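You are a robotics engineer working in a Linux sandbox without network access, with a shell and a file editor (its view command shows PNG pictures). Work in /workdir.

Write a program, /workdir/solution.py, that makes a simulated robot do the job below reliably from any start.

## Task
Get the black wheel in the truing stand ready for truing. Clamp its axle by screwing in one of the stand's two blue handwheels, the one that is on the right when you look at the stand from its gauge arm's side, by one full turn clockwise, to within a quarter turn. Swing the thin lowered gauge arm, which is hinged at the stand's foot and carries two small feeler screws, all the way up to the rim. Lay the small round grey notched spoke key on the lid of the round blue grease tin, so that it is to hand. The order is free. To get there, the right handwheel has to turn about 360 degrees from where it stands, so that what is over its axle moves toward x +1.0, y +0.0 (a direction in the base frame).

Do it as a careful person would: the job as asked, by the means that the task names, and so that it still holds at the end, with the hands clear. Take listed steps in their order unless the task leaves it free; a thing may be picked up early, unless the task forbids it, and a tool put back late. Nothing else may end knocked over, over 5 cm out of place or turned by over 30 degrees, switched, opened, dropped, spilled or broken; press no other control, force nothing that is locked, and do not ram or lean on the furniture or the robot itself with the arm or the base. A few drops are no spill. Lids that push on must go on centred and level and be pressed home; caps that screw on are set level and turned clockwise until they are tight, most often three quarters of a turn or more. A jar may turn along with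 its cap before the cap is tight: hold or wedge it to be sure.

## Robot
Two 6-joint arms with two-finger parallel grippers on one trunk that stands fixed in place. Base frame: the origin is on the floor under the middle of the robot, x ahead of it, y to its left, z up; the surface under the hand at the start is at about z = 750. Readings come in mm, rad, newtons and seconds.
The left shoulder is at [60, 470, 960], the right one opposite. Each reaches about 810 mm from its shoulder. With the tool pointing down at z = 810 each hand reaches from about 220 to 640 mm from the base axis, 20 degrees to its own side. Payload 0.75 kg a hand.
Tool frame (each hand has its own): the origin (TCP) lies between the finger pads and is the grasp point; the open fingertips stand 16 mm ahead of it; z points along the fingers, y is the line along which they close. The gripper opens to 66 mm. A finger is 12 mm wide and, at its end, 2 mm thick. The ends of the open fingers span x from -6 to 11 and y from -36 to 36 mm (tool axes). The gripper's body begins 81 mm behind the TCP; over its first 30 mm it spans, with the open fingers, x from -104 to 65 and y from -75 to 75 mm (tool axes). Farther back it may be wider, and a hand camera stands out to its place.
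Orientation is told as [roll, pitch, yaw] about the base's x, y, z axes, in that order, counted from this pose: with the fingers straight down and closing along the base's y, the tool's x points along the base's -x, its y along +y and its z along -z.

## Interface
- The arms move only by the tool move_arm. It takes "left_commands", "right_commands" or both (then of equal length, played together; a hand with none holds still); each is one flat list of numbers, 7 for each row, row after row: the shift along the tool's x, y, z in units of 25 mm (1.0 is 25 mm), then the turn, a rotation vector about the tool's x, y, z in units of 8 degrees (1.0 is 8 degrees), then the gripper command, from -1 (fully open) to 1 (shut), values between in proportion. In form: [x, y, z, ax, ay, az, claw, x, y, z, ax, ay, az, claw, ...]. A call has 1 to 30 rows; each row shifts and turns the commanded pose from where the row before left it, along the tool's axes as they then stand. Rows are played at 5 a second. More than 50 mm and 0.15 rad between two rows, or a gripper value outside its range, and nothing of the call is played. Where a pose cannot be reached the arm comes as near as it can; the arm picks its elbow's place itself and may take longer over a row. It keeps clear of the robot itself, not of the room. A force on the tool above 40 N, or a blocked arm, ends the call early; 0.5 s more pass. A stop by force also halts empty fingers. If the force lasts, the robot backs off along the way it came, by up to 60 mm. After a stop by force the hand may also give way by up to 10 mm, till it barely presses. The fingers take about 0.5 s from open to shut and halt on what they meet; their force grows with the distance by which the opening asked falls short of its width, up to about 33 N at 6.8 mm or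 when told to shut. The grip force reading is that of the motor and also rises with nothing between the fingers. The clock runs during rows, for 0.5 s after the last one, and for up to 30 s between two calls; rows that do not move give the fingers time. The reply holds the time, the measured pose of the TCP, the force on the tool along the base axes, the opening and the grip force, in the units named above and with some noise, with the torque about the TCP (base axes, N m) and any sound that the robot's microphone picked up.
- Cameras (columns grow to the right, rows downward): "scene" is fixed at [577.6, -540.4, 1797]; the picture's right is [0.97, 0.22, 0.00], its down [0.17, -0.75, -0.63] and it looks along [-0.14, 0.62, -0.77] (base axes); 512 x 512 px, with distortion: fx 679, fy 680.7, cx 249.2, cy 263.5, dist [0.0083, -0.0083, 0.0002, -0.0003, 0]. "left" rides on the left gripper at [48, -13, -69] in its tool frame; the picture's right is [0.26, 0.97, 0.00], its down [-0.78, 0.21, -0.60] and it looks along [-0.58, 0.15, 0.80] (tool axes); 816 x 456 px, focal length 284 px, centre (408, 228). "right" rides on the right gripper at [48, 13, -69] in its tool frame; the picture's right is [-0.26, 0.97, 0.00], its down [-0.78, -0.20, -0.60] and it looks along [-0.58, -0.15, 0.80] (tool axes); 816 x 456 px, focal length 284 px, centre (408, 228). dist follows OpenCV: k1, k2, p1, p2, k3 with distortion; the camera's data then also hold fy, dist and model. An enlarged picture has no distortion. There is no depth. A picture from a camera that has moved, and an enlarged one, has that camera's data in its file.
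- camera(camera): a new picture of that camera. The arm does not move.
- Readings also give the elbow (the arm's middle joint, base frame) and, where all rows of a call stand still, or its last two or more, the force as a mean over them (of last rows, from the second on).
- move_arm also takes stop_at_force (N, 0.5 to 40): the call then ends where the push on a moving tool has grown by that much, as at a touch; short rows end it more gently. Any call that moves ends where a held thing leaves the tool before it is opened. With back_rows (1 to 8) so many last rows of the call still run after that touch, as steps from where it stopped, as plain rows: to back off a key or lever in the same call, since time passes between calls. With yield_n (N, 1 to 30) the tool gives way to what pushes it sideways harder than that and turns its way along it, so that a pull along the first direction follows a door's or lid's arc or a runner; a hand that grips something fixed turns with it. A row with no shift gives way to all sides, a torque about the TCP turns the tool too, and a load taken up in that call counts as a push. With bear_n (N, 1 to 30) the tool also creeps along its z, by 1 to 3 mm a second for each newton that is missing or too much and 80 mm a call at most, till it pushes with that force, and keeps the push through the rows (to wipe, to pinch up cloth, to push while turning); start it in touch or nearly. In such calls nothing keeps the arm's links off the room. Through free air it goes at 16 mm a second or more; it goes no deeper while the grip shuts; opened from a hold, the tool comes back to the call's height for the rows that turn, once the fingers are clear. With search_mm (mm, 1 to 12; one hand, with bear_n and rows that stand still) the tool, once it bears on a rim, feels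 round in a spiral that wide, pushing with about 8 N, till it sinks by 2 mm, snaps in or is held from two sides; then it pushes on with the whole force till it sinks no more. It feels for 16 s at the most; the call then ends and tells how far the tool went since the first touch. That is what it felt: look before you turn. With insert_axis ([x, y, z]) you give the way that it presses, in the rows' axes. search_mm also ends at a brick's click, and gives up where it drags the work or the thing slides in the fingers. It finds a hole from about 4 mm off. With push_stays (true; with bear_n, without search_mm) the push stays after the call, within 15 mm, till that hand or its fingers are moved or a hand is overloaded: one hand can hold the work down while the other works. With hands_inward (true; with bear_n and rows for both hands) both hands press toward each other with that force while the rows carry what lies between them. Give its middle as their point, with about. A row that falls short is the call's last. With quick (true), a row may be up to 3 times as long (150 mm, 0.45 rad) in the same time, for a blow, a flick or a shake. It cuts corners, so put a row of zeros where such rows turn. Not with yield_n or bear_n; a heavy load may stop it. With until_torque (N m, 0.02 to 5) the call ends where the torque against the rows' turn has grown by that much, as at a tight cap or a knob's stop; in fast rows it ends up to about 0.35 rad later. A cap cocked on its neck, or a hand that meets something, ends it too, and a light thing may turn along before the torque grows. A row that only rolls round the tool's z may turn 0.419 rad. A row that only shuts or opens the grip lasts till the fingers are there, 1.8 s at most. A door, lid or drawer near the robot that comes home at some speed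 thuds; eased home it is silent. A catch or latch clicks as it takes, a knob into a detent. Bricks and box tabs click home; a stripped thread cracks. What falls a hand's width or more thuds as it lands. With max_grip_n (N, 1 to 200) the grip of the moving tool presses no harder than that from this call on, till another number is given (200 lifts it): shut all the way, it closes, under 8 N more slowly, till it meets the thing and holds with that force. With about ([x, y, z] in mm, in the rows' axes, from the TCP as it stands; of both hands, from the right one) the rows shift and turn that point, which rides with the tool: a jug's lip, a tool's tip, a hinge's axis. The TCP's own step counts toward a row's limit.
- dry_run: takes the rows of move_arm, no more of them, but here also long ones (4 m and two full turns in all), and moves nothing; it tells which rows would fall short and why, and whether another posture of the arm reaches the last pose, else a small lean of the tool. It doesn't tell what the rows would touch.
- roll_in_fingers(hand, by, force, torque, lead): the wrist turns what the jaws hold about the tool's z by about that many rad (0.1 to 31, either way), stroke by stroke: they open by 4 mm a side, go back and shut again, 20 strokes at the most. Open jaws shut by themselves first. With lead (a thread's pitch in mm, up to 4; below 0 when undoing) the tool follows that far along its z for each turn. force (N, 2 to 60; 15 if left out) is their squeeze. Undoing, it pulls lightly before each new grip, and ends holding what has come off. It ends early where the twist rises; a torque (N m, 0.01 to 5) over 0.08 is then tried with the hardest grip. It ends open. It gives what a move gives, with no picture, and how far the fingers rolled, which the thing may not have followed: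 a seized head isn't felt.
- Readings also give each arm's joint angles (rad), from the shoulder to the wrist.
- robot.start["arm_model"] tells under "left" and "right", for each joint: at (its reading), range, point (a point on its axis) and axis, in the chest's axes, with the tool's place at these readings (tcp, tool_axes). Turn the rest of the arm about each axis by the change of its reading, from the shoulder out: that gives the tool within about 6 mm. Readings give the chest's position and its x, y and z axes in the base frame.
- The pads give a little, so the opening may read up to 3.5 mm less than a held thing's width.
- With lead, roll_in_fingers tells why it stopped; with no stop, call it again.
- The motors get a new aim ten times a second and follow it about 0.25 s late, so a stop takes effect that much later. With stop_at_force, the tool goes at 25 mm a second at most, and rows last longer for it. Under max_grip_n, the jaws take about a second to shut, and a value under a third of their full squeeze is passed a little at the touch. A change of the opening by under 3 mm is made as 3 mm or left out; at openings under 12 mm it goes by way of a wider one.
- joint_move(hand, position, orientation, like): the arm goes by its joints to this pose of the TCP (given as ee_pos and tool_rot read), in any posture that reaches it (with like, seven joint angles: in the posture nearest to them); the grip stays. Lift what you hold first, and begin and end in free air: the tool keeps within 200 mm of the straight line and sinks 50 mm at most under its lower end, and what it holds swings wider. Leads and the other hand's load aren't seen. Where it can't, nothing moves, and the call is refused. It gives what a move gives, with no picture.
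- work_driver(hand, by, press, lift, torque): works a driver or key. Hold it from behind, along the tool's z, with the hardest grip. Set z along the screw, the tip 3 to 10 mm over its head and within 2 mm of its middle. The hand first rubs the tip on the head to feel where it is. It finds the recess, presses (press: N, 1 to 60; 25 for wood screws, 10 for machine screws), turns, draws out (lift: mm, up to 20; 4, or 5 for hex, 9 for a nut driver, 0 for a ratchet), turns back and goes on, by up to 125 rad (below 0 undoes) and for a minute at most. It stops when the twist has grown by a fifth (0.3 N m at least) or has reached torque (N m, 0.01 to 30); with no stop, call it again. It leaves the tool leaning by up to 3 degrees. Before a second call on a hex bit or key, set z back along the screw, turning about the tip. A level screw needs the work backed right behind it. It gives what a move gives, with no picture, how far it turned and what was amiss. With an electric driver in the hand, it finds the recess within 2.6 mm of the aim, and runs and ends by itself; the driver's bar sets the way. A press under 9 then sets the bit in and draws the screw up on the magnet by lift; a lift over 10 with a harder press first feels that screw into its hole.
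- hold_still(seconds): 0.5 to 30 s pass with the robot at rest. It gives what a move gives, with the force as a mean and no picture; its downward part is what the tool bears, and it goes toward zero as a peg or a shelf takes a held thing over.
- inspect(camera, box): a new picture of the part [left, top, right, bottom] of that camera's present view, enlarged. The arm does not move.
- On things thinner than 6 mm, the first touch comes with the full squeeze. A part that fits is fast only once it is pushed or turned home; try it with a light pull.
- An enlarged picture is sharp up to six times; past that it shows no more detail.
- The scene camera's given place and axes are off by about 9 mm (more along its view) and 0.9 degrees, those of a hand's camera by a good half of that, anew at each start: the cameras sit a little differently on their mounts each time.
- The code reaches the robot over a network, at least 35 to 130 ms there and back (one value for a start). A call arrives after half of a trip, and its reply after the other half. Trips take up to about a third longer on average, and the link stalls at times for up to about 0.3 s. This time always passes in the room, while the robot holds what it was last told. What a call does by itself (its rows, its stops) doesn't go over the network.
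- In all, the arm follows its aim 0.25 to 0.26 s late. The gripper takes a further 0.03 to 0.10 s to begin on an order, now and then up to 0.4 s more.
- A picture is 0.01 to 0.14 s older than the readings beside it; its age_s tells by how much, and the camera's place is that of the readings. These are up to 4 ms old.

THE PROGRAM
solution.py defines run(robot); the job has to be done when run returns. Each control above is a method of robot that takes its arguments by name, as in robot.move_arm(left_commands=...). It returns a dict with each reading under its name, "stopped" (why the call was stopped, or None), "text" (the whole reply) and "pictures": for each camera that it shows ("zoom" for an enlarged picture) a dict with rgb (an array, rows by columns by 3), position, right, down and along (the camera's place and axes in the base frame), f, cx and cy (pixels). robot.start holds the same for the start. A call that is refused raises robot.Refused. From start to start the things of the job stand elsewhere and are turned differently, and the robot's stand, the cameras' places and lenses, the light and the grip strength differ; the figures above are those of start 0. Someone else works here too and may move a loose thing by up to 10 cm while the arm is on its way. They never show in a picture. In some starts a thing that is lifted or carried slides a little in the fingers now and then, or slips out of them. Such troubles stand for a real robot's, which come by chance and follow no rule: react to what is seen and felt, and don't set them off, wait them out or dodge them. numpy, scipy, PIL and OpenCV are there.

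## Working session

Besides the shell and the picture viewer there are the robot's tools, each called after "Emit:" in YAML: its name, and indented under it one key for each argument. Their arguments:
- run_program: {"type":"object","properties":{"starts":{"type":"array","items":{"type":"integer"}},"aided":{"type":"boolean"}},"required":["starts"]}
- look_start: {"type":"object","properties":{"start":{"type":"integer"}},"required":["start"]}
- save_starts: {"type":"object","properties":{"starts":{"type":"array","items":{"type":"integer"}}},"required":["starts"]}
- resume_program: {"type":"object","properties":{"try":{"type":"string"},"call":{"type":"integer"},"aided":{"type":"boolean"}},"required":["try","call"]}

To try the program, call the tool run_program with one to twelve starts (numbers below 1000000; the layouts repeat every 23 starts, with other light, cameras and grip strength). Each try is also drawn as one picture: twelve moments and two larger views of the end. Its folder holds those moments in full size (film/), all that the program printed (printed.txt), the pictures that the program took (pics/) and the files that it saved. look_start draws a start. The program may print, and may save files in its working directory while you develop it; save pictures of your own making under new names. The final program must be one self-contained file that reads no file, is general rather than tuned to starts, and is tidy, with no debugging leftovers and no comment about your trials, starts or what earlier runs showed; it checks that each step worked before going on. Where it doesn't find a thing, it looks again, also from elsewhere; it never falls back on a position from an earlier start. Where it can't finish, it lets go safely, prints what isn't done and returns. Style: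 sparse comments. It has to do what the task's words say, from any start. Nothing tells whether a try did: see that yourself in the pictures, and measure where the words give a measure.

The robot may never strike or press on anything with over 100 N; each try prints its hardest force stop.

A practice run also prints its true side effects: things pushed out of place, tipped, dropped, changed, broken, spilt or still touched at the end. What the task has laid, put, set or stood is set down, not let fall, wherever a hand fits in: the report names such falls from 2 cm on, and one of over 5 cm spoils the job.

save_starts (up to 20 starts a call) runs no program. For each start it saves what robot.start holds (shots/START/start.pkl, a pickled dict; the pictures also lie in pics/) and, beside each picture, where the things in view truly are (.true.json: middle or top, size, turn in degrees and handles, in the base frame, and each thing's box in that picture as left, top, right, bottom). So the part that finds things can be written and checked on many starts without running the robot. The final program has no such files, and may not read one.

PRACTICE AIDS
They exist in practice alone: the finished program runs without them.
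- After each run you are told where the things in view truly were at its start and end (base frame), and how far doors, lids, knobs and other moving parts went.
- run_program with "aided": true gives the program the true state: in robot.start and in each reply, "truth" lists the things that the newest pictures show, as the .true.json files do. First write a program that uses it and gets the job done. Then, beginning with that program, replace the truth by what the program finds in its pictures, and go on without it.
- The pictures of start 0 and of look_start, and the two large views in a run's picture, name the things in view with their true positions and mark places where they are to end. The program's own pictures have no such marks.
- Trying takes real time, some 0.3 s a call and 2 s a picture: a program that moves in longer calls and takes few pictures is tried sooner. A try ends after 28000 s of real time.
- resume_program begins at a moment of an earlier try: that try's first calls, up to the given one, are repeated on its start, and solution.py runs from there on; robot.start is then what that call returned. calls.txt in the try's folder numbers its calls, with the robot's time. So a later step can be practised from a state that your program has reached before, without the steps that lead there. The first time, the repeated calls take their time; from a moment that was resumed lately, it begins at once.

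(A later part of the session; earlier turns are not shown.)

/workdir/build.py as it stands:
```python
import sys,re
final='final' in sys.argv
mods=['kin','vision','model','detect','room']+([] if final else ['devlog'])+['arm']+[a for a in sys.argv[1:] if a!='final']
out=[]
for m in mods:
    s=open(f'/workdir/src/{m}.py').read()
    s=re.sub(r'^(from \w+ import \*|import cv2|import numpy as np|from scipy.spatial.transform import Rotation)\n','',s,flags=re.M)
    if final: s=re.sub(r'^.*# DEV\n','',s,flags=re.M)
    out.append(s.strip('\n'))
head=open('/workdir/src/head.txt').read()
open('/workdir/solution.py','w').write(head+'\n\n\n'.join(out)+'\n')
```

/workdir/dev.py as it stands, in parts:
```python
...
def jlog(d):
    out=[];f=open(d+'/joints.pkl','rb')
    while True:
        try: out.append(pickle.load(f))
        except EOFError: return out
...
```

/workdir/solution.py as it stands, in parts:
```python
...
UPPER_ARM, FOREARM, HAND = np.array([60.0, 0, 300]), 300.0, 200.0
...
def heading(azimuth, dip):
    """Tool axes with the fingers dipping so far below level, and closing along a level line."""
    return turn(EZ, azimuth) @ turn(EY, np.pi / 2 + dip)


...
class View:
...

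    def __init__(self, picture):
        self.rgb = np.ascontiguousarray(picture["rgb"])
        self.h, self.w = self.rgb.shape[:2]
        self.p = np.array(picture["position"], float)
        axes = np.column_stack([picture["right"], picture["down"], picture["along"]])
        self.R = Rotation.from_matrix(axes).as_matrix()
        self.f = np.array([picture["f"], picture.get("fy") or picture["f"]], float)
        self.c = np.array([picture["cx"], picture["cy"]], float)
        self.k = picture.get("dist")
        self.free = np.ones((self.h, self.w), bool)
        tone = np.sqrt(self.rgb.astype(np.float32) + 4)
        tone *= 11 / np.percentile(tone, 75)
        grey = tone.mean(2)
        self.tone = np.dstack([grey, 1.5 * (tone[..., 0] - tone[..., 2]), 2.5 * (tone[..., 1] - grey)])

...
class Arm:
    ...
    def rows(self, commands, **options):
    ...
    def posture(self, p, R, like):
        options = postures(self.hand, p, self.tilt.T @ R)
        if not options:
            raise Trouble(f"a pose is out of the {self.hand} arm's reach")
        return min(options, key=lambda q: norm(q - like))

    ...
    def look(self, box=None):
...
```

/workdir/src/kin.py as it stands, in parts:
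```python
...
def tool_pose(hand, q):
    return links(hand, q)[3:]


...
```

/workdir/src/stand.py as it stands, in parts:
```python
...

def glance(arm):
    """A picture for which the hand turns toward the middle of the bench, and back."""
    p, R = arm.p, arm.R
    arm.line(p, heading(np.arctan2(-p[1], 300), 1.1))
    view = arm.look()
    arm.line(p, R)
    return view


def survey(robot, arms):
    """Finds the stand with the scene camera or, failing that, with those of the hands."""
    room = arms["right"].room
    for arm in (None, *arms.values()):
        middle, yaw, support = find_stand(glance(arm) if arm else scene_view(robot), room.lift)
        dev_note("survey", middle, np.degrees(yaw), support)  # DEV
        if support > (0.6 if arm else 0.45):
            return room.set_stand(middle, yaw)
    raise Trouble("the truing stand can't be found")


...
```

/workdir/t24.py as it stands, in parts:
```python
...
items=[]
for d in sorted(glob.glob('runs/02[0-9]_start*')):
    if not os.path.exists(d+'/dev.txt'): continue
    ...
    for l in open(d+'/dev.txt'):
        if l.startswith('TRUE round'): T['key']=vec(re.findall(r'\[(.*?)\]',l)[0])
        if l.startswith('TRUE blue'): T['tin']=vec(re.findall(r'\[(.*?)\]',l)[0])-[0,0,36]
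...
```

```bash
cd /workdir && sed -n 8,34p runs/029_start18/dev.txt | cut -c1-200; echo ......; awk '/TROUBLE the spoke key slipped/{n++} n>=1' runs/029_start18/dev.txt | grep -v "^view\|arrived\|^route" | sed -n 1,125p | cut -c1-170
```

```text
mount [-2.7 -1.8 12.9] 0.95
scene says [ 507.7 -413.9 1098.4] -45.78 0.74
survey [ 507.7 -413.9 1098.4] -45.78 0.0
    l 7.1 [191.6 470.2 917.9] lag [ 10. -27.   9.   9.  -5.  59.] F [ -5. -12.  -1.] w 66.0  
      off [3.7 0.4 5. ] [ 0.2 -0.7  2.8]
    l 10.4 [190.9 469.7 916.7] lag [ 20.  -5.   7. -14.  -6.  46.] F [-10.  -2.  -6.] w 66.0  
      off [ 3.  -0.1  3.8] [ 0.3 -1.1  1.1]
survey [ 933.6 -636.1 1098.4] 33.06 0.45
    r 15.3 [ 189.4 -471.6  915.8] lag [  6. -13.  12.  -2.  -9.   5.] F [-7. 10. -5.] w 66.0  
      off [ 1.6 -1.5  1.8] [-0.9 -0.8 -0.1]
    r 16.2 [ 189.6 -471.8  916. ] lag [ 0. 10.  6.  0.  0.  0.] F [-8. 12. -4.] w 66.0  ["right hand out of reach, approached as far as the arm can: row 1 (row 1: the arm would meet the robot's body; 
      off [ 1.8 -1.7  2. ] [  6.6 -14.4  57.3]
survey [ 654.   797.4 1098.4] 65.94 0.42
TROUBLE the truing stand can't be found
survey [ 509.1 -413.7 1098.4] -45.68 0.74
route 3 [-11.7   2.8  42.8  68. ]
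refused [-0.8 -0.8  2.8  0.5  1.3 -1.9] [-0.7 -0.8  2.7  0.4  1.2 -1.8]
refused [-0.8 -0.8  2.8  0.5  1.3 -1.9] [-0.7 -0.8  2.7  0.4  1.3 -1.9]
refused [-0.8 -0.8  2.8  0.5  1.3 -1.9] [-0.7 -0.8  2.7  0.5  1.3 -1.9]
refused [-0.8 -0.8  2.8  0.5  1.3 -1.9] [-0.8 -0.8  2.8  0.5  1.3 -1.9]
TROUBLE it found no way there; nothing moved
    l 23.8 [181.5 465.4 976.3] lag [ 25.  22.  11. -12. -13.  44.] F [ 5.  2. -8.] w 66.0  
      off [ 2.6 -3.8  0.8] [-0.7 -0.5  0.9]
    r 25.3 [ 175.2 -495.3  970.3] lag [-5. 36.  8.  6.  1. -3.] F [  5.  -2. -11.] w 66.0  
      off [ 1.1 -1.4  0.7] [ 0.8  0.2 -0.2]
route 1 [ 35.  190.7]
    l 26.2 [ 191.2  465.7 1003.1] lag [ -3. -14.  17.   3.  -6.  -0.] F [-7. -1. -8.] w 66.0  
......
TROUBLE the spoke key slipped out of the fingers
    r 162.9 [ 332.5 -133.4  844.2] lag [-3. 57. 11.  1. -2.  3.] F [-2. -2. -9.] w 0.0  
      off [ 0.7 -0.6 -2.4] [-0.1  0.1 -0.2]
    r 164.3 [ 345.7 -123.8  858.7] lag [ 3. 52.  8. -2. 11.  5.] F [-0. -1. -7.] w 0.0  
    r 170.9 [ 507.7 -352.9 1508.5] lag [  5.  36.   9. -19.  12.  18.] F [ 1. -0. -7.] w 65.8  
    r 172.1 [ 492.7 -372.4 1530.7] lag [-1. 34.  5. -0.  8. -2.] F [8. 3. 4.] w 65.8  
    r 173.0 [ 487.7 -398.4 1530.4] lag [  4.  34.  -8. -11.   0.   9.] F [15.  3. 17.] w 65.8  
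    r 178.6 [ 258.8 -605.7 1161.9] lag [ 6. 24. -5. -1. -7.  2.] F [12. -7. 10.] w 65.8  
scene key [array([ 330.5, -161. ,  750. ]), array([ 671. , -501.5,  750. ])]
    r 186.4 [ 458.1 -241.  1409.1] lag [-3. -1. -5.  3.  2. -8.] F [ 3. -1.  8.] w 65.8  
    r 191.7 [ 341.4 -135.9  885.4] lag [-4.  3. -3.  1. -7. -3.] F [1. 0. 4.] w 65.8  
  tin [530.8 -21.6 755.2] -> [542.5 -21.8 745.1] 0.2 [20.]
  key [ 330.5 -161.   750. ] -> [ 320.  -176.4  752.4] 0.73 [16. 73. 16. 13.  7. 18.]
carry plan right [ 75. 114.] [ 1.   0.7  1.4 -0.1  1.5 -0.3]
    r 193.7 [ 328.8 -142.8  832.1] lag [ -4.   2.  -4.   5.   4. -12.] F [4. 4. 6.] w 65.8  
  key [ 320.  -176.4  752.4] -> [ 318.8 -175.2  752. ] 0.72 [72. 72. 17.]
    r 195.2 [ 323.3 -159.2  790.3] lag [ 4.  5. -7.  1.  7. -2.] F [3. 4. 6.] w 51.9  
      off [ 0.3  0.1 -0. ] [-0.2 -0.3 -0.2]
  key [ 318.8 -175.2  752. ] -> [ 317.4 -175.2  751.3] 0.7 [69. 70.]
    r 196.5 [ 320.4 -169.2  774.7] lag [ 2.  5. -7.  0.  3.  6.] F [3. 5. 6.] w 51.9  
      off [ 1.3 -0.1 -0.1] [ 0.1 -0.2 -0.3]
    r 197.6 [ 319.1 -170.5  766.3] lag [-5.  0. -4. -0.  6.  6.] F [-3. -6. 10.] w 51.9  
      off [ 0.  -1.4  1.5] [-0.1  0.  -0.1]
    r 198.4 [ 319.2 -170.5  766.3] lag [-0. 25.  6. -0.  0. -0.] F [-3. -4. -1.] w 51.7  
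    r 200.1 [ 319.4 -170.1  766.5] lag [-0. 24.  4.  1.  0.  0.] F [-2. -4. -0.] w 33.7  
TRUE round spoke key [317.0, -178.0, 754.0]
    r 201.5 [ 323.4 -158.9  788.7] lag [-4. 51.  8.  0. -2.  2.] F [ -2.  -3. -10.] w 33.7  
TRUE round spoke key [321.0, -166.0, 776.0]
      off [ 1.7  0.4 -0.9] [ 0.1 -0.  -0.4]
    r 203.7 [ 330.4 -126.1  863.9] lag [ 0. 26.  6.  0.  0.  0.] F [-6. -9. -2.] w 0.0 stopped in row 6 (right hand): the held thing left the tool; the commanded pose is 
TRUE round spoke key [344.0, -144.0, 753.0]
      off [-0.8 -2.2 -8. ] [ 0.4 -0.3  0.1]
TROUBLE the right arm was stopped: stopped in row 6 (right hand): the held thing left the tool; the commanded pose is now the measured one
    r 205.1 [ 342.4 -117.8  880.4] lag [ 4. 53.  7. -4. 10.  5.] F [-1.  0. -8.] w 0.0  
    r 211.8 [ 415.1 -354.9 1521.2] lag [ -1.  29.  -8.   6.  -1. -10.] F [12.  3. 20.] w 66.0  
    r 216.4 [ 258.6 -606.8 1161.3] lag [  1.  27.  -5.   1.  -7. -12.] F [12. -6. 10.] w 66.0  
scene key [array([ 356. , -129.5,  750. ])]
    r 224.2 [ 388.8 -277.3 1502.8] lag [-3.  2.  5.  2. 20.  2.] F [ -8.  -7. -19.] w 66.0  
    r 230.1 [ 341.7 -130.1  888.5] lag [-4.  0. -2. -2. -6.  1.] F [2. 2. 4.] w 66.0  
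  tin [530.8 -21.6 755.2] -> [552.  -10.2 733.7] 0.48 [48.]
  key [ 356.  -129.5  750. ] -> [ 345.5 -141.9  755. ] 0.74 [12. 74. 44. 18. 14. 17.]
carry plan right [ 90. 114.] [ 1.   0.8  1.2 -0.2  1.5 -0.5]
    r 232.4 [ 345.1 -106.5  833.6] lag [-3.  2. 16.  4. -8.  1.] F [-12. -20.   2.] w 66.0  
  key [ 345.5 -141.9  755. ] -> [ 345.8 -140.2  753.1] 0.73 [73. 73.  6.  8.]
    r 233.9 [ 345.9 -124.3  791.1] lag [ 3. -0.  3.  1. -3. -4.] F [4. 6. 5.] w 52.0  
      off [ 0.1 -0.6 -0.3] [ 0.1 -0.1  0.2]
  key [ 345.8 -140.2  753.1] -> [ 344.3 -140.5  752.2] 0.68 [68. 68.]
    r 235.2 [ 344.7 -134.1  774.4] lag [ 2.  6. -8.  3.  6. -7.] F [2. 6. 5.] w 52.0  
      off [ 0.4  0.1 -1.3] [-0.1  0.2  0.1]
    r 236.3 [ 344.6 -134.8  766.8] lag [-0.  3. -9.  5. 10. -7.] F [3. 6. 9.] w 51.9  
      off [ 0.3 -0.6  1.1] [-0.1  0.1 -0.3]
    r 237.2 [ 344.1 -134.8  766.9] lag [ 1. 26.  6. -0.  2.  3.] F [ -9. -11.  -1.] w 52.0  
    r 238.4 [ 344.4 -134.7  767.1] lag [ 1. 26.  5. -2.  1.  3.] F [-4. -6.  0.] w 33.5  
TRUE round spoke key [343.0, -143.0, 754.0]
    r 239.8 [ 344.1 -123.3  790.1] lag [-0. 51. 14. -5. -5.  6.] F [ -2.  -3. -10.] w 33.5  
TRUE round spoke key [343.0, -132.0, 777.0]
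      off [-0.2  0.8 -0.4] [-0.  -0.3  0.1]
    r 241.6 [343.7 -87.  870.2] lag [ -1.   3.  21.  -1. -13.   3.] F [-14. -23.  -1.] w 33.5  
TRUE round spoke key [343.0, -96.0, 857.0]
      off [-0.6  0.4 -2.6] [0.3 0.1 0.1]
    r 242.4 [343.8 -86.7 870.3] lag [ -0.   4.  19.  -2. -12.   3.] F [-13. -23.  -2.] w 33.5  
TRUE round spoke key [343.0, -95.0, 857.0]
    r 243.7 [343.5 -86.5 870.6] lag [-0.  5. 16. -1. -9.  3.] F [-13. -24.  -1.] w 59.5  ['heard: thud']
TRUE round spoke key [343.0, -95.0, 755.0]
    r 245.1 [343.5 -86.4 870.8] lag [ 0.  5. 15. -1. -8.  3.] F [-13. -19.  -0.] w 0.0  
TRUE round spoke key [343.0, -95.0, 753.0]
TROUBLE the spoke key slipped out of the fingers
    r 252.3 [ 540.  -410.4 1418.8] lag [  8.  39. -12.  -8.  15.  -4.] F [18.  7. 21.] w 66.0  
    r 256.9 [ 259.9 -605.4 1161.1] lag [10. 27. -5. -5. -8.  6.] F [11. -6. 10.] w 66.0  
scene key [array([356. , -81.5, 750. ]), array([ 671. , -501.5,  750. ])]
    r 264.7 [ 495.1 -205.9 1369. ] lag [-1. -1. -0. -3. -2.  3.] F [1. 2. 7.] w 66.0  
    r 269.3 [355.1 -97.  887.5] lag [-1.  1. -1.  1. -4. -1.] F [2. 1. 4.] w 66.0  
  tin [530.8 -21.6 755.2] -> [522.8 -21.3 764.2] 0.0 [0.]
  key [356.  -81.5 750. ] -> [344.8 -93.8 752.4] 0.74 [16. 74. 14. 16.]
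carry plan right [120. 114.] [ 1.1  0.8  1.2 -0.3  1.4 -0.9]
    r 272.8 [325.9 -63.7 830. ] lag [ -1.  -2.  27.   4. -16.  -3.] F [-10. -22.   2.] w 66.0  
  key [344.8 -93.8 752.4] -> [343.7 -90.9 754.9] 0.7 [70. 70. 14.]
    r 274.3 [334.6 -78.3 790.8] lag [ 3.  1.  5.  4. -3. -2.] F [2. 6. 5.] w 52.0  
      off [-0.8 -1.6 -2.4] [-0.1  0.1  0. ]
  key [343.7 -90.9 754.9] -> [342.9 -90.9 753.1] 0.68 [67. 68.]
    r 275.4 [339.3 -85.6 775.2] lag [ 3.  4. -2.  4.  3. -2.] F [2. 5. 5.] w 52.0  
      off [-0.4 -0.1 -1.4] [-0.1  0.1  0. ]
    r 276.4 [339.  -86.5 767.4] lag [ 4.  1.  1.  4.  6. -3.] F [-0.  1.  9.] w 51.7  
      off [-0.7 -1.   0.8] [-0.2  0.1 -0. ]
    r 277.2 [338.9 -86.6 767.5] lag [-0. 26.  6.  1.  0.  1.] F [-1. -6. -2.] w 52.0  
    r 278.4 [338.7 -86.4 767.6] lag [ 0. 26.  6.  1.  1.  1.] F [ 1.  0. -0.] w 33.5  
TRUE round spoke key [342.0, -96.0, 754.0]
    r 279.8 [334.  -77.  790.5] lag [ -4.  49.  19.   2. -10.   1.] F [-1. -4. -9.] w 33.5  
TRUE round spoke key [336.0, -86.0, 777.0]
      off [-0.6 -0.3 -0.9] [ 0.2  0.1 -0. ]
    r 281.7 [315.1 -44.6 873.4] lag [-1. 50. 19. -1. -7.  5.] F [ 0. -3. -9.] w 33.5  
TRUE round spoke key [318.0, -54.0, 859.0]
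      off [-1.2  0.4 -0.2] [ 0.1 -0.  -0. ]
    r 284.7 [495.9 -31.8 902.3] lag [ 3.  6. 20. -2.  5.  6.] F [-18. -21.  -2.] w 33.2  
TRUE round spoke key [503.0, -33.0, 887.0]
    r 285.7 [495.1 -33.1 870.2] lag [  2.   5.   2.   6.   4. -11.] F [4. 5. 6.] w 33.2  
TRUE round spoke key [503.0, -35.0, 855.0]
      off [-0.8 -1.3 -2.1] [-0.3  0.3  0.3]
    r 286.9 [495.6 -33.6 869.5] lag [ 1.  5.  3.  5.  3. -8.] F [0. 2. 5.] w 60.2  
TRUE round spoke key [502.0, -35.0, 825.0]
    r 288.3 [496.4 -34.7 867.9] lag [ 0.  9.  3. -1.  3. -2.] F [-3. -3.  4.] w 0.0  
TROUBLE the spoke key slipped out of the fingers
    r 289.8 [473.1 -39.7 922.3] lag [ -2.  51.   4.  -1. -10.  -0.] F [19. 22. -1.] w 0.0  
      off [-0.4  0.3 -0.8] [ 0.1 -0.1  0. ]
    r 296.9 [ 504.6 -400.6 1386.3] lag [ 3. 33.  0.  2. -3. -4.] F [15.  3. 17.] w 66.0  
    r 301.7 [ 260.2 -605.9 1161. ] lag [10. 31. -8. -6. -5. -2.] F [11. -6. 10.] w 66.0  
scene key []
    r 309.3 [ 502.9 -216.3 1400.9] lag [-1.  7. -1.  1.  3.  5.] F [ -8.  -6. -10.] w 66.0  
    r 313.6 [480.7 -35.8 952.7] lag [-4.  7. -4. 10. -0. -1.] F [-2. -4.  2.] w 66.0  
  tin [530.8 -21.6 755.2] -> [533.5 -25.2 756.6] 0.97 [97. 97.]
  key [533.5 -25.2 828.6] -> [503.4 -31.7 826. ] 0.83 [19. 83. 26. 21.]
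carry plan right [15. 60.] [ 0.9  0.6  1.3 -0.4  0.9  0.9]
    r 319.6 [466.9 -40.9 903.7] lag [ -2.  53.  -7.   5.   8. -13.] F [17. 22. -2.] w 66.0  
  key [503.4 -31.7 826. ] -> [501.1 -30.  825.9] 0.62 [62. 58.]
    r 321.1 [487.1 -33.9 864. ] lag [ 3.  5. 14.  5.  6. -7.] F [-15. -18.   2.] w 52.0  
      off [-0.1 -0.1 -1.6] [ 0.1  0.1 -0.2]
  key [501.1 -30.  825.9] -> [501.5 -29.7 824.2] 0.54 [54. 54.]
    r 322.4 [499.7 -30.  848.8] lag [ 2.  9.  9.  4.  9. -6.] F [-16. -20.   2.] w 52.0  
      off [ 0.   0.2 -1.3] [-0.1  0.2  0.1]
    r 323.4 [500.6 -28.6 842.3] lag [  1.   5. -11.  12.   7. -15.] F [6. 9. 9.] w 51.9  
      off [0.9 1.6 2.2] [ 0.5 -0.   0.3]
    r 324.2 [500.6 -28.6 842.4] lag [-0. 27.  6.  2. -0. -0.] F [ -9. -12.  -1.] w 52.0  
    r 325.4 [500.2 -28.2 842.5] lag [-1. 27.  4.  9.  2. -4.] F [ -9. -11.   0.] w 33.2  
TRUE round spoke key [502.0, -33.0, 826.0]
    r 326.9 [489.3 -32.9 862. ] lag [ -2.  61. -13.   6.   1.  -6.] F [18. 19. -7.] w 33.2  
```

```bash
cd /workdir && sed -n 8,18p runs/029_start5/dev.txt | cut -c1-200; grep -n -B14 "not where it was" runs/029_start5/dev.txt runs/029_start0/dev.txt | cut -d- -f3- | grep -v "^view\|arrived\|^route" | cut -c1-170
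```

```text
mount [-2.3 -3.5  0. ] 0.88
scene says [ 460.8 -463.7 1098.4] -44.88 0.74
survey [ 460.8 -463.7 1098.4] -44.88 0.0
    l 6.7 [ 298.8  470.6 1161.6] lag [-1. -9. -6. -3. -3.  0.] F [ 2. -1.  6.] w 65.9  
      off [-1.8  0.5  3.5] [ 0.4 -0.8  0.2]
    l 9.9 [ 299.   469.5 1162.3] lag [ -1. -11.  11.   2.  -6.  -4.] F [-10.   2. -13.] w 65.9  
      off [-1.6 -0.6  4.2] [-0.  -1.2 -0.2]
survey [ 956.3 -720.  1098.4] 24.22 0.55
TROUBLE a pose is out of the right arm's reach
survey [ 462.1 -468.  1098.4] -45.09 0.74
route 1 [143.3  64.4]
  tin [513.9 -24.9 740.9] -> [518.7 -11.  727.4] 0.53 [53.]
  key [ 359. -251.  750.] -> [ 369.3 -251.3  754.1] 0.75 [75. 75. 11.  6. 33. 11.]
carry plan right [ 75. 114.] [ 0.8  0.6  1.5 -0.2  1.4 -0.5]
    r 122.6 [ 377.7 -217.2  835.6] lag [ 4. 43. -6.  1.  8. -7.] F [13. 13. -5.] w 65.9  
  key [ 369.3 -251.3  754.1] -> [ 372.1 -249.1  751.7] 0.74 [74. 74. 22. 11.  9.  9.]
    r 124.3 [ 376.  -232.7  789.5] lag [ 5.  4. -6.  2.  5. -2.] F [3. 4. 5.] w 51.9  
TRUE round spoke key [342.0, -203.0, 754.0]
      off [-0.4  0.6 -0.5] [-0.  -0.1 -0.2]
  key [ 372.1 -249.1  751.7] -> [ 428.5 -329.3  761.8] 0.22 [ 8. 10.  6.  8. 22.]
runs/029_start5/dev.txt:122:TROUBLE the spoke key is not where it was

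    l 92.4 [372.5  29.8 835.8] lag [ 7. 45. -4. -3.  7.  2.] F [  9. -18.  -5.] w 65.9  
      off [ 0.8 -0.6  1.6] [-0.4 -0.1  0.2]
  key [406.5  30.4 754.8] -> [397.8  23.2 755.5] 0.76 [76. 76. 12.  8.]
    l 94.0 [382.9  24.8 791.1] lag [ 3.  6. 17. -1. -1.  2.] F [-9. 15.  4.] w 51.8  
TRUE round spoke key [337.0, 70.0, 754.0]
      off [ 1.5  1.6 -2.7] [-0.1 -0.   0.2]
    l 94.8 [382.6  20.7 796.9] lag [-3. 48. 11. -2. -3.  4.] F [ 3. -3. -7.] w 51.8  
TRUE round spoke key [322.0, 77.0, 753.0]
      off [ 1.2 -2.5  3.1] [-0.5 -0.3 -0. ]
    l 95.6 [380.6  22.9 795.7] lag [-1. 44. -3. -0.  0.  5.] F [ 10. -17.  -7.] w 51.8  
      off [-0.8 -0.3  1.9] [-0.1  0.1  0. ]
  key [397.8  23.2 755.5] -> [461.7 -10.3 775.9] 0.17 [ 3. 17. 12.  7.]
runs/029_start0/dev.txt:128:TROUBLE the spoke key is not where it was
```

```bash
cd /workdir && grep -n -m1 -B42 "TROUBLE the spoke key slipped" runs/029_start18/dev.txt | cut -d- -f2- | grep -v "arrived\|^route" | cut -c1-250; grep -c "slipped\|left the tool" runs/02[0-8]_*/dev.txt | grep -v ":0"; grep -n "left the tool" -r runs/*/calls.txt | cut -c1-200 | head; ls runs/029_start18/*key.jpg
```

```text
    r 124.4 [ 292.3 -352.1  972. ] lag [ 6. 24. -3.  2.  6. -7.] F [14. -1. -8.] w 0.0  
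      off [-0.4  0.5 -1. ] [-0.2  0.1  0.1]
    r 127.2 [ 249.  -417.9 1037.1] lag [11. 10. 19.  0. 11.  9.] F [  6.   1. -10.] w 66.0  
view 7 stand
stand fit [-9.2 -2.1 -7.9] [0.6 2.9 0.6] 0.67 0.73 1 gauge -1.34 0.74 0.87
  middle [ 495.9 -424.2 1093. ] tilt [-0.6 -2.9 -0.6]
    r 133.2 [ 337.3 -600.8 1353.4] lag [ 8. -8. 17. -8. -2. -1.] F [ -8.   3. -10.] w 66.0  
    r 134.6 [ 318.  -706.4 1316. ] lag [  5.  -2.  14. -17.   2.  14.] F [ -8.   3. -11.] w 66.0  
    r 138.6 [ 257.7 -606.5 1161.4] lag [ -5.  -5.  17.  -5. -10.   1.] F [ -9.   5. -14.] w 66.0  
scene key [array([ 332., -161.,  750.]), array([ 671. , -501.5,  750. ])]
    r 146.5 [ 400.8 -178.6 1312.2] lag [-9.  1. -4.  8. -1. -0.] F [3. 2. 9.] w 66.0  
    r 150.5 [ 341.5 -135.9  885.9] lag [-2.  1. -1.  3. -4.  4.] F [3. 2. 6.] w 66.0  
view 8 tin
  tin [530.8 -21.6 755.2] -> [549.8 -14.4 735.9] 0.3 [30.]
view 9 key
  key [ 332. -161.  750.] -> [ 322.5 -174.4  753.1] 0.74 [10. 74. 15. 12. 22.  4.]
carry plan right [ 75. 114.] [ 0.9  0.7  1.4 -0.1  1.5 -0.3]
    r 152.6 [ 331.1 -141.7  830.9] lag [-4.  7. -3.  5.  6. -9.] F [-0. -2.  4.] w 66.0  
view 10 key
  key [ 322.5 -174.4  753.1] -> [ 321.5 -173.1  753.4] 0.72 [72. 72. 17.]
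    r 154.2 [ 326.3 -157.4  792.1] lag [ 2.  5. -6.  4.  6. -5.] F [2. 5. 5.] w 52.0  
      off [ 0.6 -0.2  0.4] [-0.  -0.1 -0.2]
view 11 key
  key [ 321.5 -173.1  753.4] -> [ 320.1 -173.4  752.1] 0.71 [71. 70.]
    r 155.5 [ 321.9 -167.2  776.1] lag [ 2.  5. -7.  4.  7. -1.] F [2. 4. 6.] w 52.0  
      off [0.2 0.2 0.5] [-0.  -0.1 -0.2]
    r 156.7 [ 321.8 -167.6  766.1] lag [ 2.  3. -7.  3.  8.  5.] F [1. 4. 9.] w 51.9  
      off [ 0.1 -0.2  0.5] [-0.1 -0.2 -0.3]
    r 157.5 [ 321.9 -167.5  766.1] lag [-0. 24.  6. -0. -1. -0.] F [ 1.  2. -0.] w 51.9  
    r 159.2 [ 322.  -167.3  766.2] lag [-0. 24.  6.  1. -1. -0.] F [1. 2. 0.] w 33.7  
TRUE round spoke key [319.0, -176.0, 754.0]
    r 161.4 [ 325.5 -156.1  791.7] lag [ 0. 25.  6.  0.  0.  0.] F [-2. -3. -1.] w 0.0 stopped in row 4 (right hand): the held thing left the tool; the commanded pose is now the measured one 
TRUE round spoke key [316.0, -178.0, 753.0]
      off [1.1 1.4 1.3] [ 0.3 -0.1 -0.1]
158:TROUBLE the spoke key slipped out of the fingers
runs/027_start0/dev.txt:2
runs/027_start18/dev.txt:2
runs/027_start5/dev.txt:2
runs/029_start18/v09_key.jpg
runs/029_start18/v10_key.jpg
runs/029_start18/v11_key.jpg
runs/029_start18/v13_key.jpg
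runs/029_start18/v14_key.jpg
runs/029_start18/v15_key.jpg
runs/029_start18/v17_key.jpg
runs/029_start18/v18_key.jpg
runs/029_start18/v19_key.jpg
runs/029_start18/v21_key.jpg
runs/029_start18/v22_key.jpg
runs/029_start18/v23_key.jpg
runs/029_start18/v25_key.jpg
runs/029_start18/v26_key.jpg
runs/029_start18/v27_key.jpg
runs/029_start18/v30_key.jpg
```

```bash
cd /workdir && cat > t31.py <<'E'
from dev import *
import re
from kin import *
def vec(s): return np.array([float(x) for x in s.replace(',',' ').split()])
for d in sorted(glob.glob('runs/02[0-9]_start*')):
    if not os.path.exists(d+'/dev.txt') or '028' in d: continue
    J={round(j[1],1):j for j in jlog(d)}
    L=open(d+'/dev.txt').read().split('\n'); out=[]
    for a,b in zip(L,L[1:]):
        m=re.match(r'    ([lr]) ([\d.]+) \[(.*?)\].* w ([\d.]+)',a)
        if m and b.startswith('TRUE round') and 28<float(m[4])<39:
            j=J[round(float(m[2]),1)]; p,R=tool_pose(j[0],j[3]); k=vec(re.findall(r'\[(.*?)\]',b)[0])
            out.append(' '.join('%d'%round(x) for x in (k-vec(m[3]))@R)+' w%.1f'%float(m[4]))
    print(d[5:],' | '.join(out[:7]))
E
python3 t31.py
```

```text
020_start0 12 2 14 w33.6 | 12 2 14 w33.6 | 11 2 14 w33.6 | 6 -2 14 w33.6 | 7 -2 13 w33.6 | 6 -2 13 w33.6 | 6 -1 13 w33.6
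020_start5 -6 2 15 w33.5 | -6 1 15 w33.5 | -6 1 15 w33.5 | -1 -9 13 w33.5 | -1 -8 13 w33.5 | -1 -8 12 w33.5 | -1 -9 12 w33.5
023_start1 -1 -3 14 w33.8 | -2 -3 14 w33.8 | -2 -3 14 w33.8 | -2 -4 14 w33.8 | -2 -4 15 w33.8 | -1 -4 14 w33.8 | -2 -4 14 w33.8
023_start15 -3 10 18 w33.6 | -3 9 17 w33.6 | -4 9 18 w33.6 | -5 6 14 w33.6 | -4 7 14 w33.6 | -4 7 14 w33.6 | -4 7 14 w33.6
023_start18 3 0 15 w33.7 | 3 0 14 w33.7 | 3 0 15 w33.7 | -1 4 16 w33.7 | 0 3 16 w33.7 | 0 4 15 w33.7 | 0 4 15 w33.7
023_start28 -7 3 15 w33.8 | -7 3 15 w33.8 | -8 2 15 w33.8 | -2 -8 13 w33.8 | -2 -8 13 w33.8 | -2 -8 12 w33.8 | -3 -9 13 w33.8
023_start6 4 0 12 w33.9 | 4 0 12 w33.9 | 3 -3 12 w33.9 | 3 -5 13 w33.9 | 3 -3 14 w33.9 | 3 -2 14 w33.9 | 3 -2 13 w33.9
023_start7 3 -2 13 w33.7 | 3 -2 12 w33.7 | 3 -2 14 w33.4 | 3 -1 14 w33.4 | 3 -1 14 w33.4 | 3 -1 14 w33.5 | 3 -1 14 w33.4
024_start15 -1 10 19 w33.8 | -1 10 19 w33.8 | -3 9 19 w33.8 | -4 6 16 w33.8 | -3 6 16 w33.8 | -3 6 16 w33.8 | -2 7 15 w33.6
024_start2 -1 -8 14 w33.9 | -1 -7 15 w33.9 | -2 -7 15 w33.9 | 0 -2 14 w33.9 | 1 -2 14 w33.9 | 1 -2 13 w33.9 | 2 -2 14 w33.9
024_start3 3 2 15 w33.4 | 4 2 15 w33.4 | 4 2 15 w33.4 | 4 2 16 w33.4 | 4 2 15 w33.4 | 4 2 16 w33.4 | 4 2 16 w33.4
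024_start4 1 -3 13 w33.8 | 1 -4 13 w33.8 | 1 -4 13 w33.6 | 0 -2 14 w33.6 | 0 -2 14 w33.6 | 0 -2 13 w33.6
024_start7 -1 -1 12 w33.8 | -1 -2 12 w33.8 | -1 -1 12 w33.8 | 0 -1 12 w33.8 | 0 0 13 w33.8 | 0 -1 12 w33.7 | 0 0 12 w33.7
024_start8 -6 3 20 w33.4 | -6 2 20 w33.4 | -5 1 19 w33.4 | -4 1 17 w33.4 | -4 1 18 w33.4 | -5 3 18 w33.4 | -4 3 18 w33.4
025_start10 6 -8 16 w33.5 | 7 -8 16 w33.5 | 6 -6 16 w33.5 | 10 -4 14 w33.5 | 10 -5 15 w33.5 | 11 -5 13 w33.5 | 10 -5 12 w33.2
025_start11 -1 4 13 w33.6 | -2 4 14 w33.6 | -2 3 14 w33.6 | 0 3 11 w33.6 | 0 3 12 w33.6 | 0 3 11 w33.6 | 0 4 11 w33.5
025_start12 1 -4 13 w34.1 | 1 -4 14 w34.1 | 2 -4 14 w34.1 | -1 -4 16 w34.1 | -1 -3 16 w34.1 | -1 -4 16 w34.1 | -2 -3 16 w34.1
025_start13 6 -21 39 w30.6 | 2 1 12 w33.9 | 1 1 12 w33.9 | 1 2 12 w33.9 | 3 1 13 w33.9 | 3 1 12 w33.9 | 2 1 12 w33.9
025_start14 -1 -7 18 w33.4 | -1 -7 17 w33.4 | -2 -5 17 w33.4 | 5 -8 14 w33.4 | 7 -6 14 w33.4 | 7 -5 11 w33.4 | 7 -6 11 w33.4
025_start38 -2 10 18 w33.6 | -3 9 18 w33.6 | -4 9 17 w33.6 | -6 6 17 w33.6 | -5 6 18 w33.6 | -6 6 17 w33.6 | -5 7 17 w33.6
025_start41 3 2 16 w33.7 | 2 2 16 w33.7 | 1 2 16 w33.7 | -1 4 16 w33.7 | -1 3 16 w33.7 | -1 4 16 w33.7 | -1 3 15 w33.7
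025_start9 0 -1 12 w33.7 | 0 0 12 w33.7 | -1 -1 12 w33.7 | -2 -4 13 w33.7 | -1 -2 13 w33.7 | 0 -2 13 w33.7 | -1 -2 12 w33.7
026_start10 0 5 11 w33.5 | 0 5 12 w33.5 | 1 5 12 w33.5 | 1 4 12 w33.5 | 1 4 12 w33.5 | 0 3 13 w33.5 | 1 3 12 w33.5
026_start13 3 2 11 w33.4 | 3 2 11 w33.4 | 3 2 11 w33.4 | 2 1 12 w33.4 | 2 1 12 w33.4 | 2 1 12 w33.4 | 2 2 13 w33.4
026_start16 -1 -1 12 w33.6 | -1 -1 12 w33.6 | -1 0 13 w33.6 | 0 1 13 w33.6 | -1 1 12 w33.6 | 0 1 12 w33.6 | -1 1 11 w33.4
026_start17 -3 1 13 w33.4 | -3 1 13 w33.4 | -2 1 13 w33.4 | 0 0 14 w33.4 | 0 0 13 w33.4 | 0 0 13 w33.4 | 0 0 13 w33.4
026_start19 5 -7 17 w33.3 | 5 -7 17 w33.3 | 5 -7 18 w33.3 | 7 0 15 w33.3 | 7 0 16 w33.3 | 6 0 15 w33.3 | 6 1 16 w33.3
026_start20 1 0 14 w33.8 | 2 0 15 w34.3 | 0 1 15 w33.8 | 1 1 15 w33.8 | 1 1 15 w33.8 | 1 0 16 w33.8 | 1 1 15 w33.8
026_start21 -1 -2 13 w33.6 | -2 -2 13 w33.6 | -2 -2 13 w33.6 | 0 -1 12 w33.6 | 0 -1 13 w33.6 | 0 -2 13 w33.6 | 0 -1 13 w33.6
026_start22 4 0 12 w33.5 | 4 -1 12 w33.5 | 4 -1 12 w33.5 | 5 0 13 w33.5 | 4 -1 12 w33.5 | 5 -1 12 w33.5 | 5 0 12 w33.5
027_start0 2 -11 17 w33.4 | 1 -11 17 w33.4 | 0 -11 17 w33.4 | 1 -11 17 w33.4 | 13 8 13 w33.8 | 13 7 14 w33.8 | 13 7 14 w33.8
027_start18 3 1 15 w33.7 | 3 1 15 w33.7 | 3 0 15 w33.7 | 4 0 16 w33.2 | 5 1 16 w33.2 | 4 1 15 w33.2 | 0 4 18 w33.2
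027_start5 -8 2 14 w33.9 | -8 3 14 w33.9 | -9 3 15 w33.9 | -10 2 14 w33.9 | -7 1 15 w33.9 | -7 2 14 w33.9 | -7 1 15 w33.9
029_start0 9 8 13 w33.8 | 8 7 13 w33.8 | 7 6 13 w33.8 | 8 6 13 w33.8 | 8 7 13 w33.8 | 8 7 13 w33.8 | 7 7 14 w33.8
029_start18 3 1 15 w33.7 | 2 0 15 w33.7 | 2 0 15 w33.7 | 2 1 15 w33.5 | 3 1 16 w33.5 | 3 1 16 w33.5 | 2 1 16 w33.5
029_start5 -7 3 15 w33.9 | -6 3 16 w33.9 | -7 4 15 w33.9 | -8 3 15 w33.9 | -8 2 15 w33.5 | -8 2 15 w33.5 | -9 2 14 w33.5
```

```bash
cd /workdir; python3 - <<'E'
s=open('src/stand.py').read()
old=s[s.index('def glance'):s.index('def survey')]
new='''def glance(arm):
    """A picture for which the wrist turns toward the middle of the bench, and back."""
    back, R = arm.aim, heading(np.arctan2(-arm.p[1], 300), 1.1)
    arm.rows([arm.posture(arm.p + HAND * (R - arm.R)[:, 2], R, arm.q)])
    view = arm.look()
    arm.rows([back])
    return view


'''
s=s.replace(old,new)
open('src/stand.py','w').write(s)
E
cat > lint.py <<'E'
import ast,sys,builtins,collections,re
src=open('/workdir/solution.py').read(); t=ast.parse(src)
loads=collections.Counter(n.id for n in ast.walk(t) if isinstance(n,ast.Name) and isinstance(n.ctx,ast.Load))
attrs=collections.Counter(n.attr for n in ast.walk(t) if isinstance(n,ast.Attribute) and isinstance(n.ctx,ast.Load))
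defined=set(dir(builtins))
for n in ast.walk(t):
    if isinstance(n,(ast.FunctionDef,ast.ClassDef)):
        defined.add(n.name)
        if not loads[n.name] and not attrs[n.name] and not n.name.startswith('__'): print('unused def',n.name)
    if isinstance(n,ast.Name) and isinstance(n.ctx,ast.Store): defined.add(n.id)
    if isinstance(n,ast.arg): defined.add(n.arg)
    if isinstance(n,ast.alias):
        defined.add(n.asname or n.name)
        if not loads[n.asname or n.name]: print('unused import',n.name)
    if isinstance(n,ast.ExceptHandler) and n.name: defined.add(n.name)
    if isinstance(n,ast.Attribute) and isinstance(n.ctx,ast.Store) and not attrs[n.attr]: print('unused attr',n.attr)
for n in t.body:
    if isinstance(n,ast.Assign):
        for m in ast.walk(n.targets[0]):
            if isinstance(m,ast.Name) and not loads[m.id]: print('unused const',m.id)
for f in ast.walk(t):
    if isinstance(f,ast.FunctionDef):
        L={n.id for n in ast.walk(f) if isinstance(n,ast.Name) and isinstance(n.ctx,ast.Load)}
        for n in ast.walk(f):
            name=n.id if isinstance(n,ast.Name) and isinstance(n.ctx,ast.Store) else n.arg if isinstance(n,ast.arg) else None
            if name and name not in L and name not in ('_','self'): print('unused local',f.name,name)
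print('undefined',set(loads)-defined)
print('long lines',[(i+1,len(l)) for i,l in enumerate(src.split('\n')) if len(l)>120])
print('dev words',re.findall(r'.*(?:dev_|DEV|open\(|pickle|truth).*',src))
print('comments',[l.strip() for l in src.split('\n') if '#' in l])
E
python3 build.py stand key main final && python3 lint.py; wc -l solution.py
```

```text
unused def on_level
unused attr force
undefined set()
long lines [(548, 124), (628, 122), (803, 121), (1140, 121), (1204, 125), (1278, 122), (1313, 122)]
dev words []
comments ["# The stand's axes start at the wheel's middle: x away from the gauge arm, y along the axle to the left.", '# Straight over the shoulder the wrist cannot be led by rows.', '# The lobes look alike, so the strokes stay short till the gain is known.']
1553 solution.py
```

```bash
cd /workdir && for n in 548 628 803 1140 1204 1278 1313; do sed -n ${n}p solution.py; done; grep -n "on_level\|\.force" src/*.py | cut -c1-120; grep -n "box=\|\.look(" src/*.py | cut -c1-140
```

```text
    return shift, 0.7 * np.tanh(contrast[i] / 0.05) @ share[i] + 0.3 * edge_support(view, shape.placed(np.eye(3), shift))[0]
                bones = [(shoulder(other), elbow, 50), (elbow, wrist, 45), (tcp - 110 * R[:, 2], tcp - 70 * R[:, 2], 100)]
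        path = self.commands([q for a, b in zip([self.q] + route, route) for q in in_steps(self.hand, a, b, step, 0.12)])
    """The hand's axes in the stand's; a way gives the hand, and its azimuth, dip and roll at either end of the swing."""
    if arm.observe(arm.viewpoints(room.place(target), eyes, like, show), lambda arm: locate_stand(arm, lifts, 0.04)) is None:
        line = target - np.outer(np.linspace(0.15, 1, 12), distance * heading(np.radians(azimuth), np.radians(dip))[:, 2])
        for (worth, way, ready), (end_worth, _, end) in product(picks, key_approaches(arm, target, dip) if picks else []):
src/arm.py:56:        self.p, self.width, self.force = value("ee_pos"), float(value("width")), value("wrist_force")
src/devlog.py:11:    dev_note("   ", arm.hand[0], r["time_s"], arm.p, "lag", np.round(lag), "F", arm.force.round(), "w",
src/devlog.py:13:        _pickle.dump((arm.hand, r["time_s"], arm.aim, arm.q, arm.force, r[arm.hand + "_ft_torque"], get
src/vision.py:42:    def on_level(self, uv, z):
src/arm.py:217:    def look(self, box=None):
src/arm.py:221:            picture = self.robot.inspect(camera=self.hand, box=box)["pictures"]["zoom"]
src/exp1.py:42:    log.append(('zoom',robot.inspect(camera='scene',box=[int(max(0,u-k)),int(max(0,v-k)),int(min(512,u+k)),int(min(512,v+k))]
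src/exp1.py:43:    log.append(('zoom',robot.inspect(camera='right',box=[300,100,500,300])))
src/key.py:105:            tin = self.look_over(lid(spot) + 20 * EZ, lambda arm: sight_tin(arm.look(), spot, 100))
src/key.py:127:            self.foot = self.look_over(spot, lambda arm: self.sight(arm.look(), spot))
src/key.py:137:            foot = sight_key(arm.look(), self.origin, 110)
src/key.py:219:            tin = sight_tin(self.held().look(), expected, 60)
src/key.py:240:        self.foot = self.sight(arm.look(), self.room.tin)
src/stand.py:33:    view = arm.look()
src/stand.py:53:    room, view, fits = arm.room, arm.look(), []
```

```bash
cd /workdir && grep -n "stop_at\|max_grip\|weight=\|options)" src/{kin,vision,model,detect,room,arm,stand,key,main}.py | cut -c1-170; python3 - <<'E'
import ast
t=ast.parse(open('/workdir/solution.py').read())
calls=[n for n in ast.walk(t) if isinstance(n,ast.Call)]
def nm(c): return c.func.id if isinstance(c.func,ast.Name) else c.func.attr if isinstance(c.func,ast.Attribute) else None
def visit(f,cls):
    a=[x.arg for x in f.args.args if x.arg!='self']; d=a[len(a)-len(f.args.defaults):]
    name=cls if f.name=='__init__' else f.name
    cs=[c for c in calls if nm(c)==name]
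    for p in d:
        i=a.index(p)
        if not any(len(c.args)>i or any(k.arg==p or k.arg is None for k in c.keywords) or any(isinstance(x,ast.Starred) for x in c.args) for c in cs): print('never passed',name,p)
for n in t.body:
    if isinstance(n,ast.FunctionDef): visit(n,None)
    if isinstance(n,ast.ClassDef):
        for f in n.body:
            if isinstance(f,ast.FunctionDef): visit(f,n.name)
E
```

```text
src/vision.py:82:    def __init__(self, centre, tangent, section=None, radius=0.0, weight=1.0, outward=None):
src/vision.py:123:def ring(middle, axis, radius, count, profile=((0, 0),), thickness=0.0, weight=1.0, side=0):
src/arm.py:84:    def rows(self, commands, **options):
src/arm.py:92:            self.take(self.robot.move_arm(**{f"{self.hand}_commands": rows.ravel().round(6).tolist()}, **options))
src/arm.py:149:    def trace(self, poses, pushes=None, **options):
src/arm.py:159:        self.rows(commands, **options)
src/arm.py:165:    def line(self, p, R=None, step=18.0, **options):
src/arm.py:168:        self.trace([(self.p + (p - self.p) * s, rot(twist * s) @ self.R) for s in np.arange(1, n + 1) / n], **options)
src/arm.py:188:    def grip(self, opening, **options):
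src/arm.py:190:        self.rows([self.aim] * 2, **options)
src/arm.py:247:        cost, q = (np.array(a) for a in zip(*options))
never passed ring weight
never passed edge_support width
never passed route margin
never passed travel step
never passed make_up most
never passed look box
never passed __call__ part
never passed downward_viewpoints distance
```

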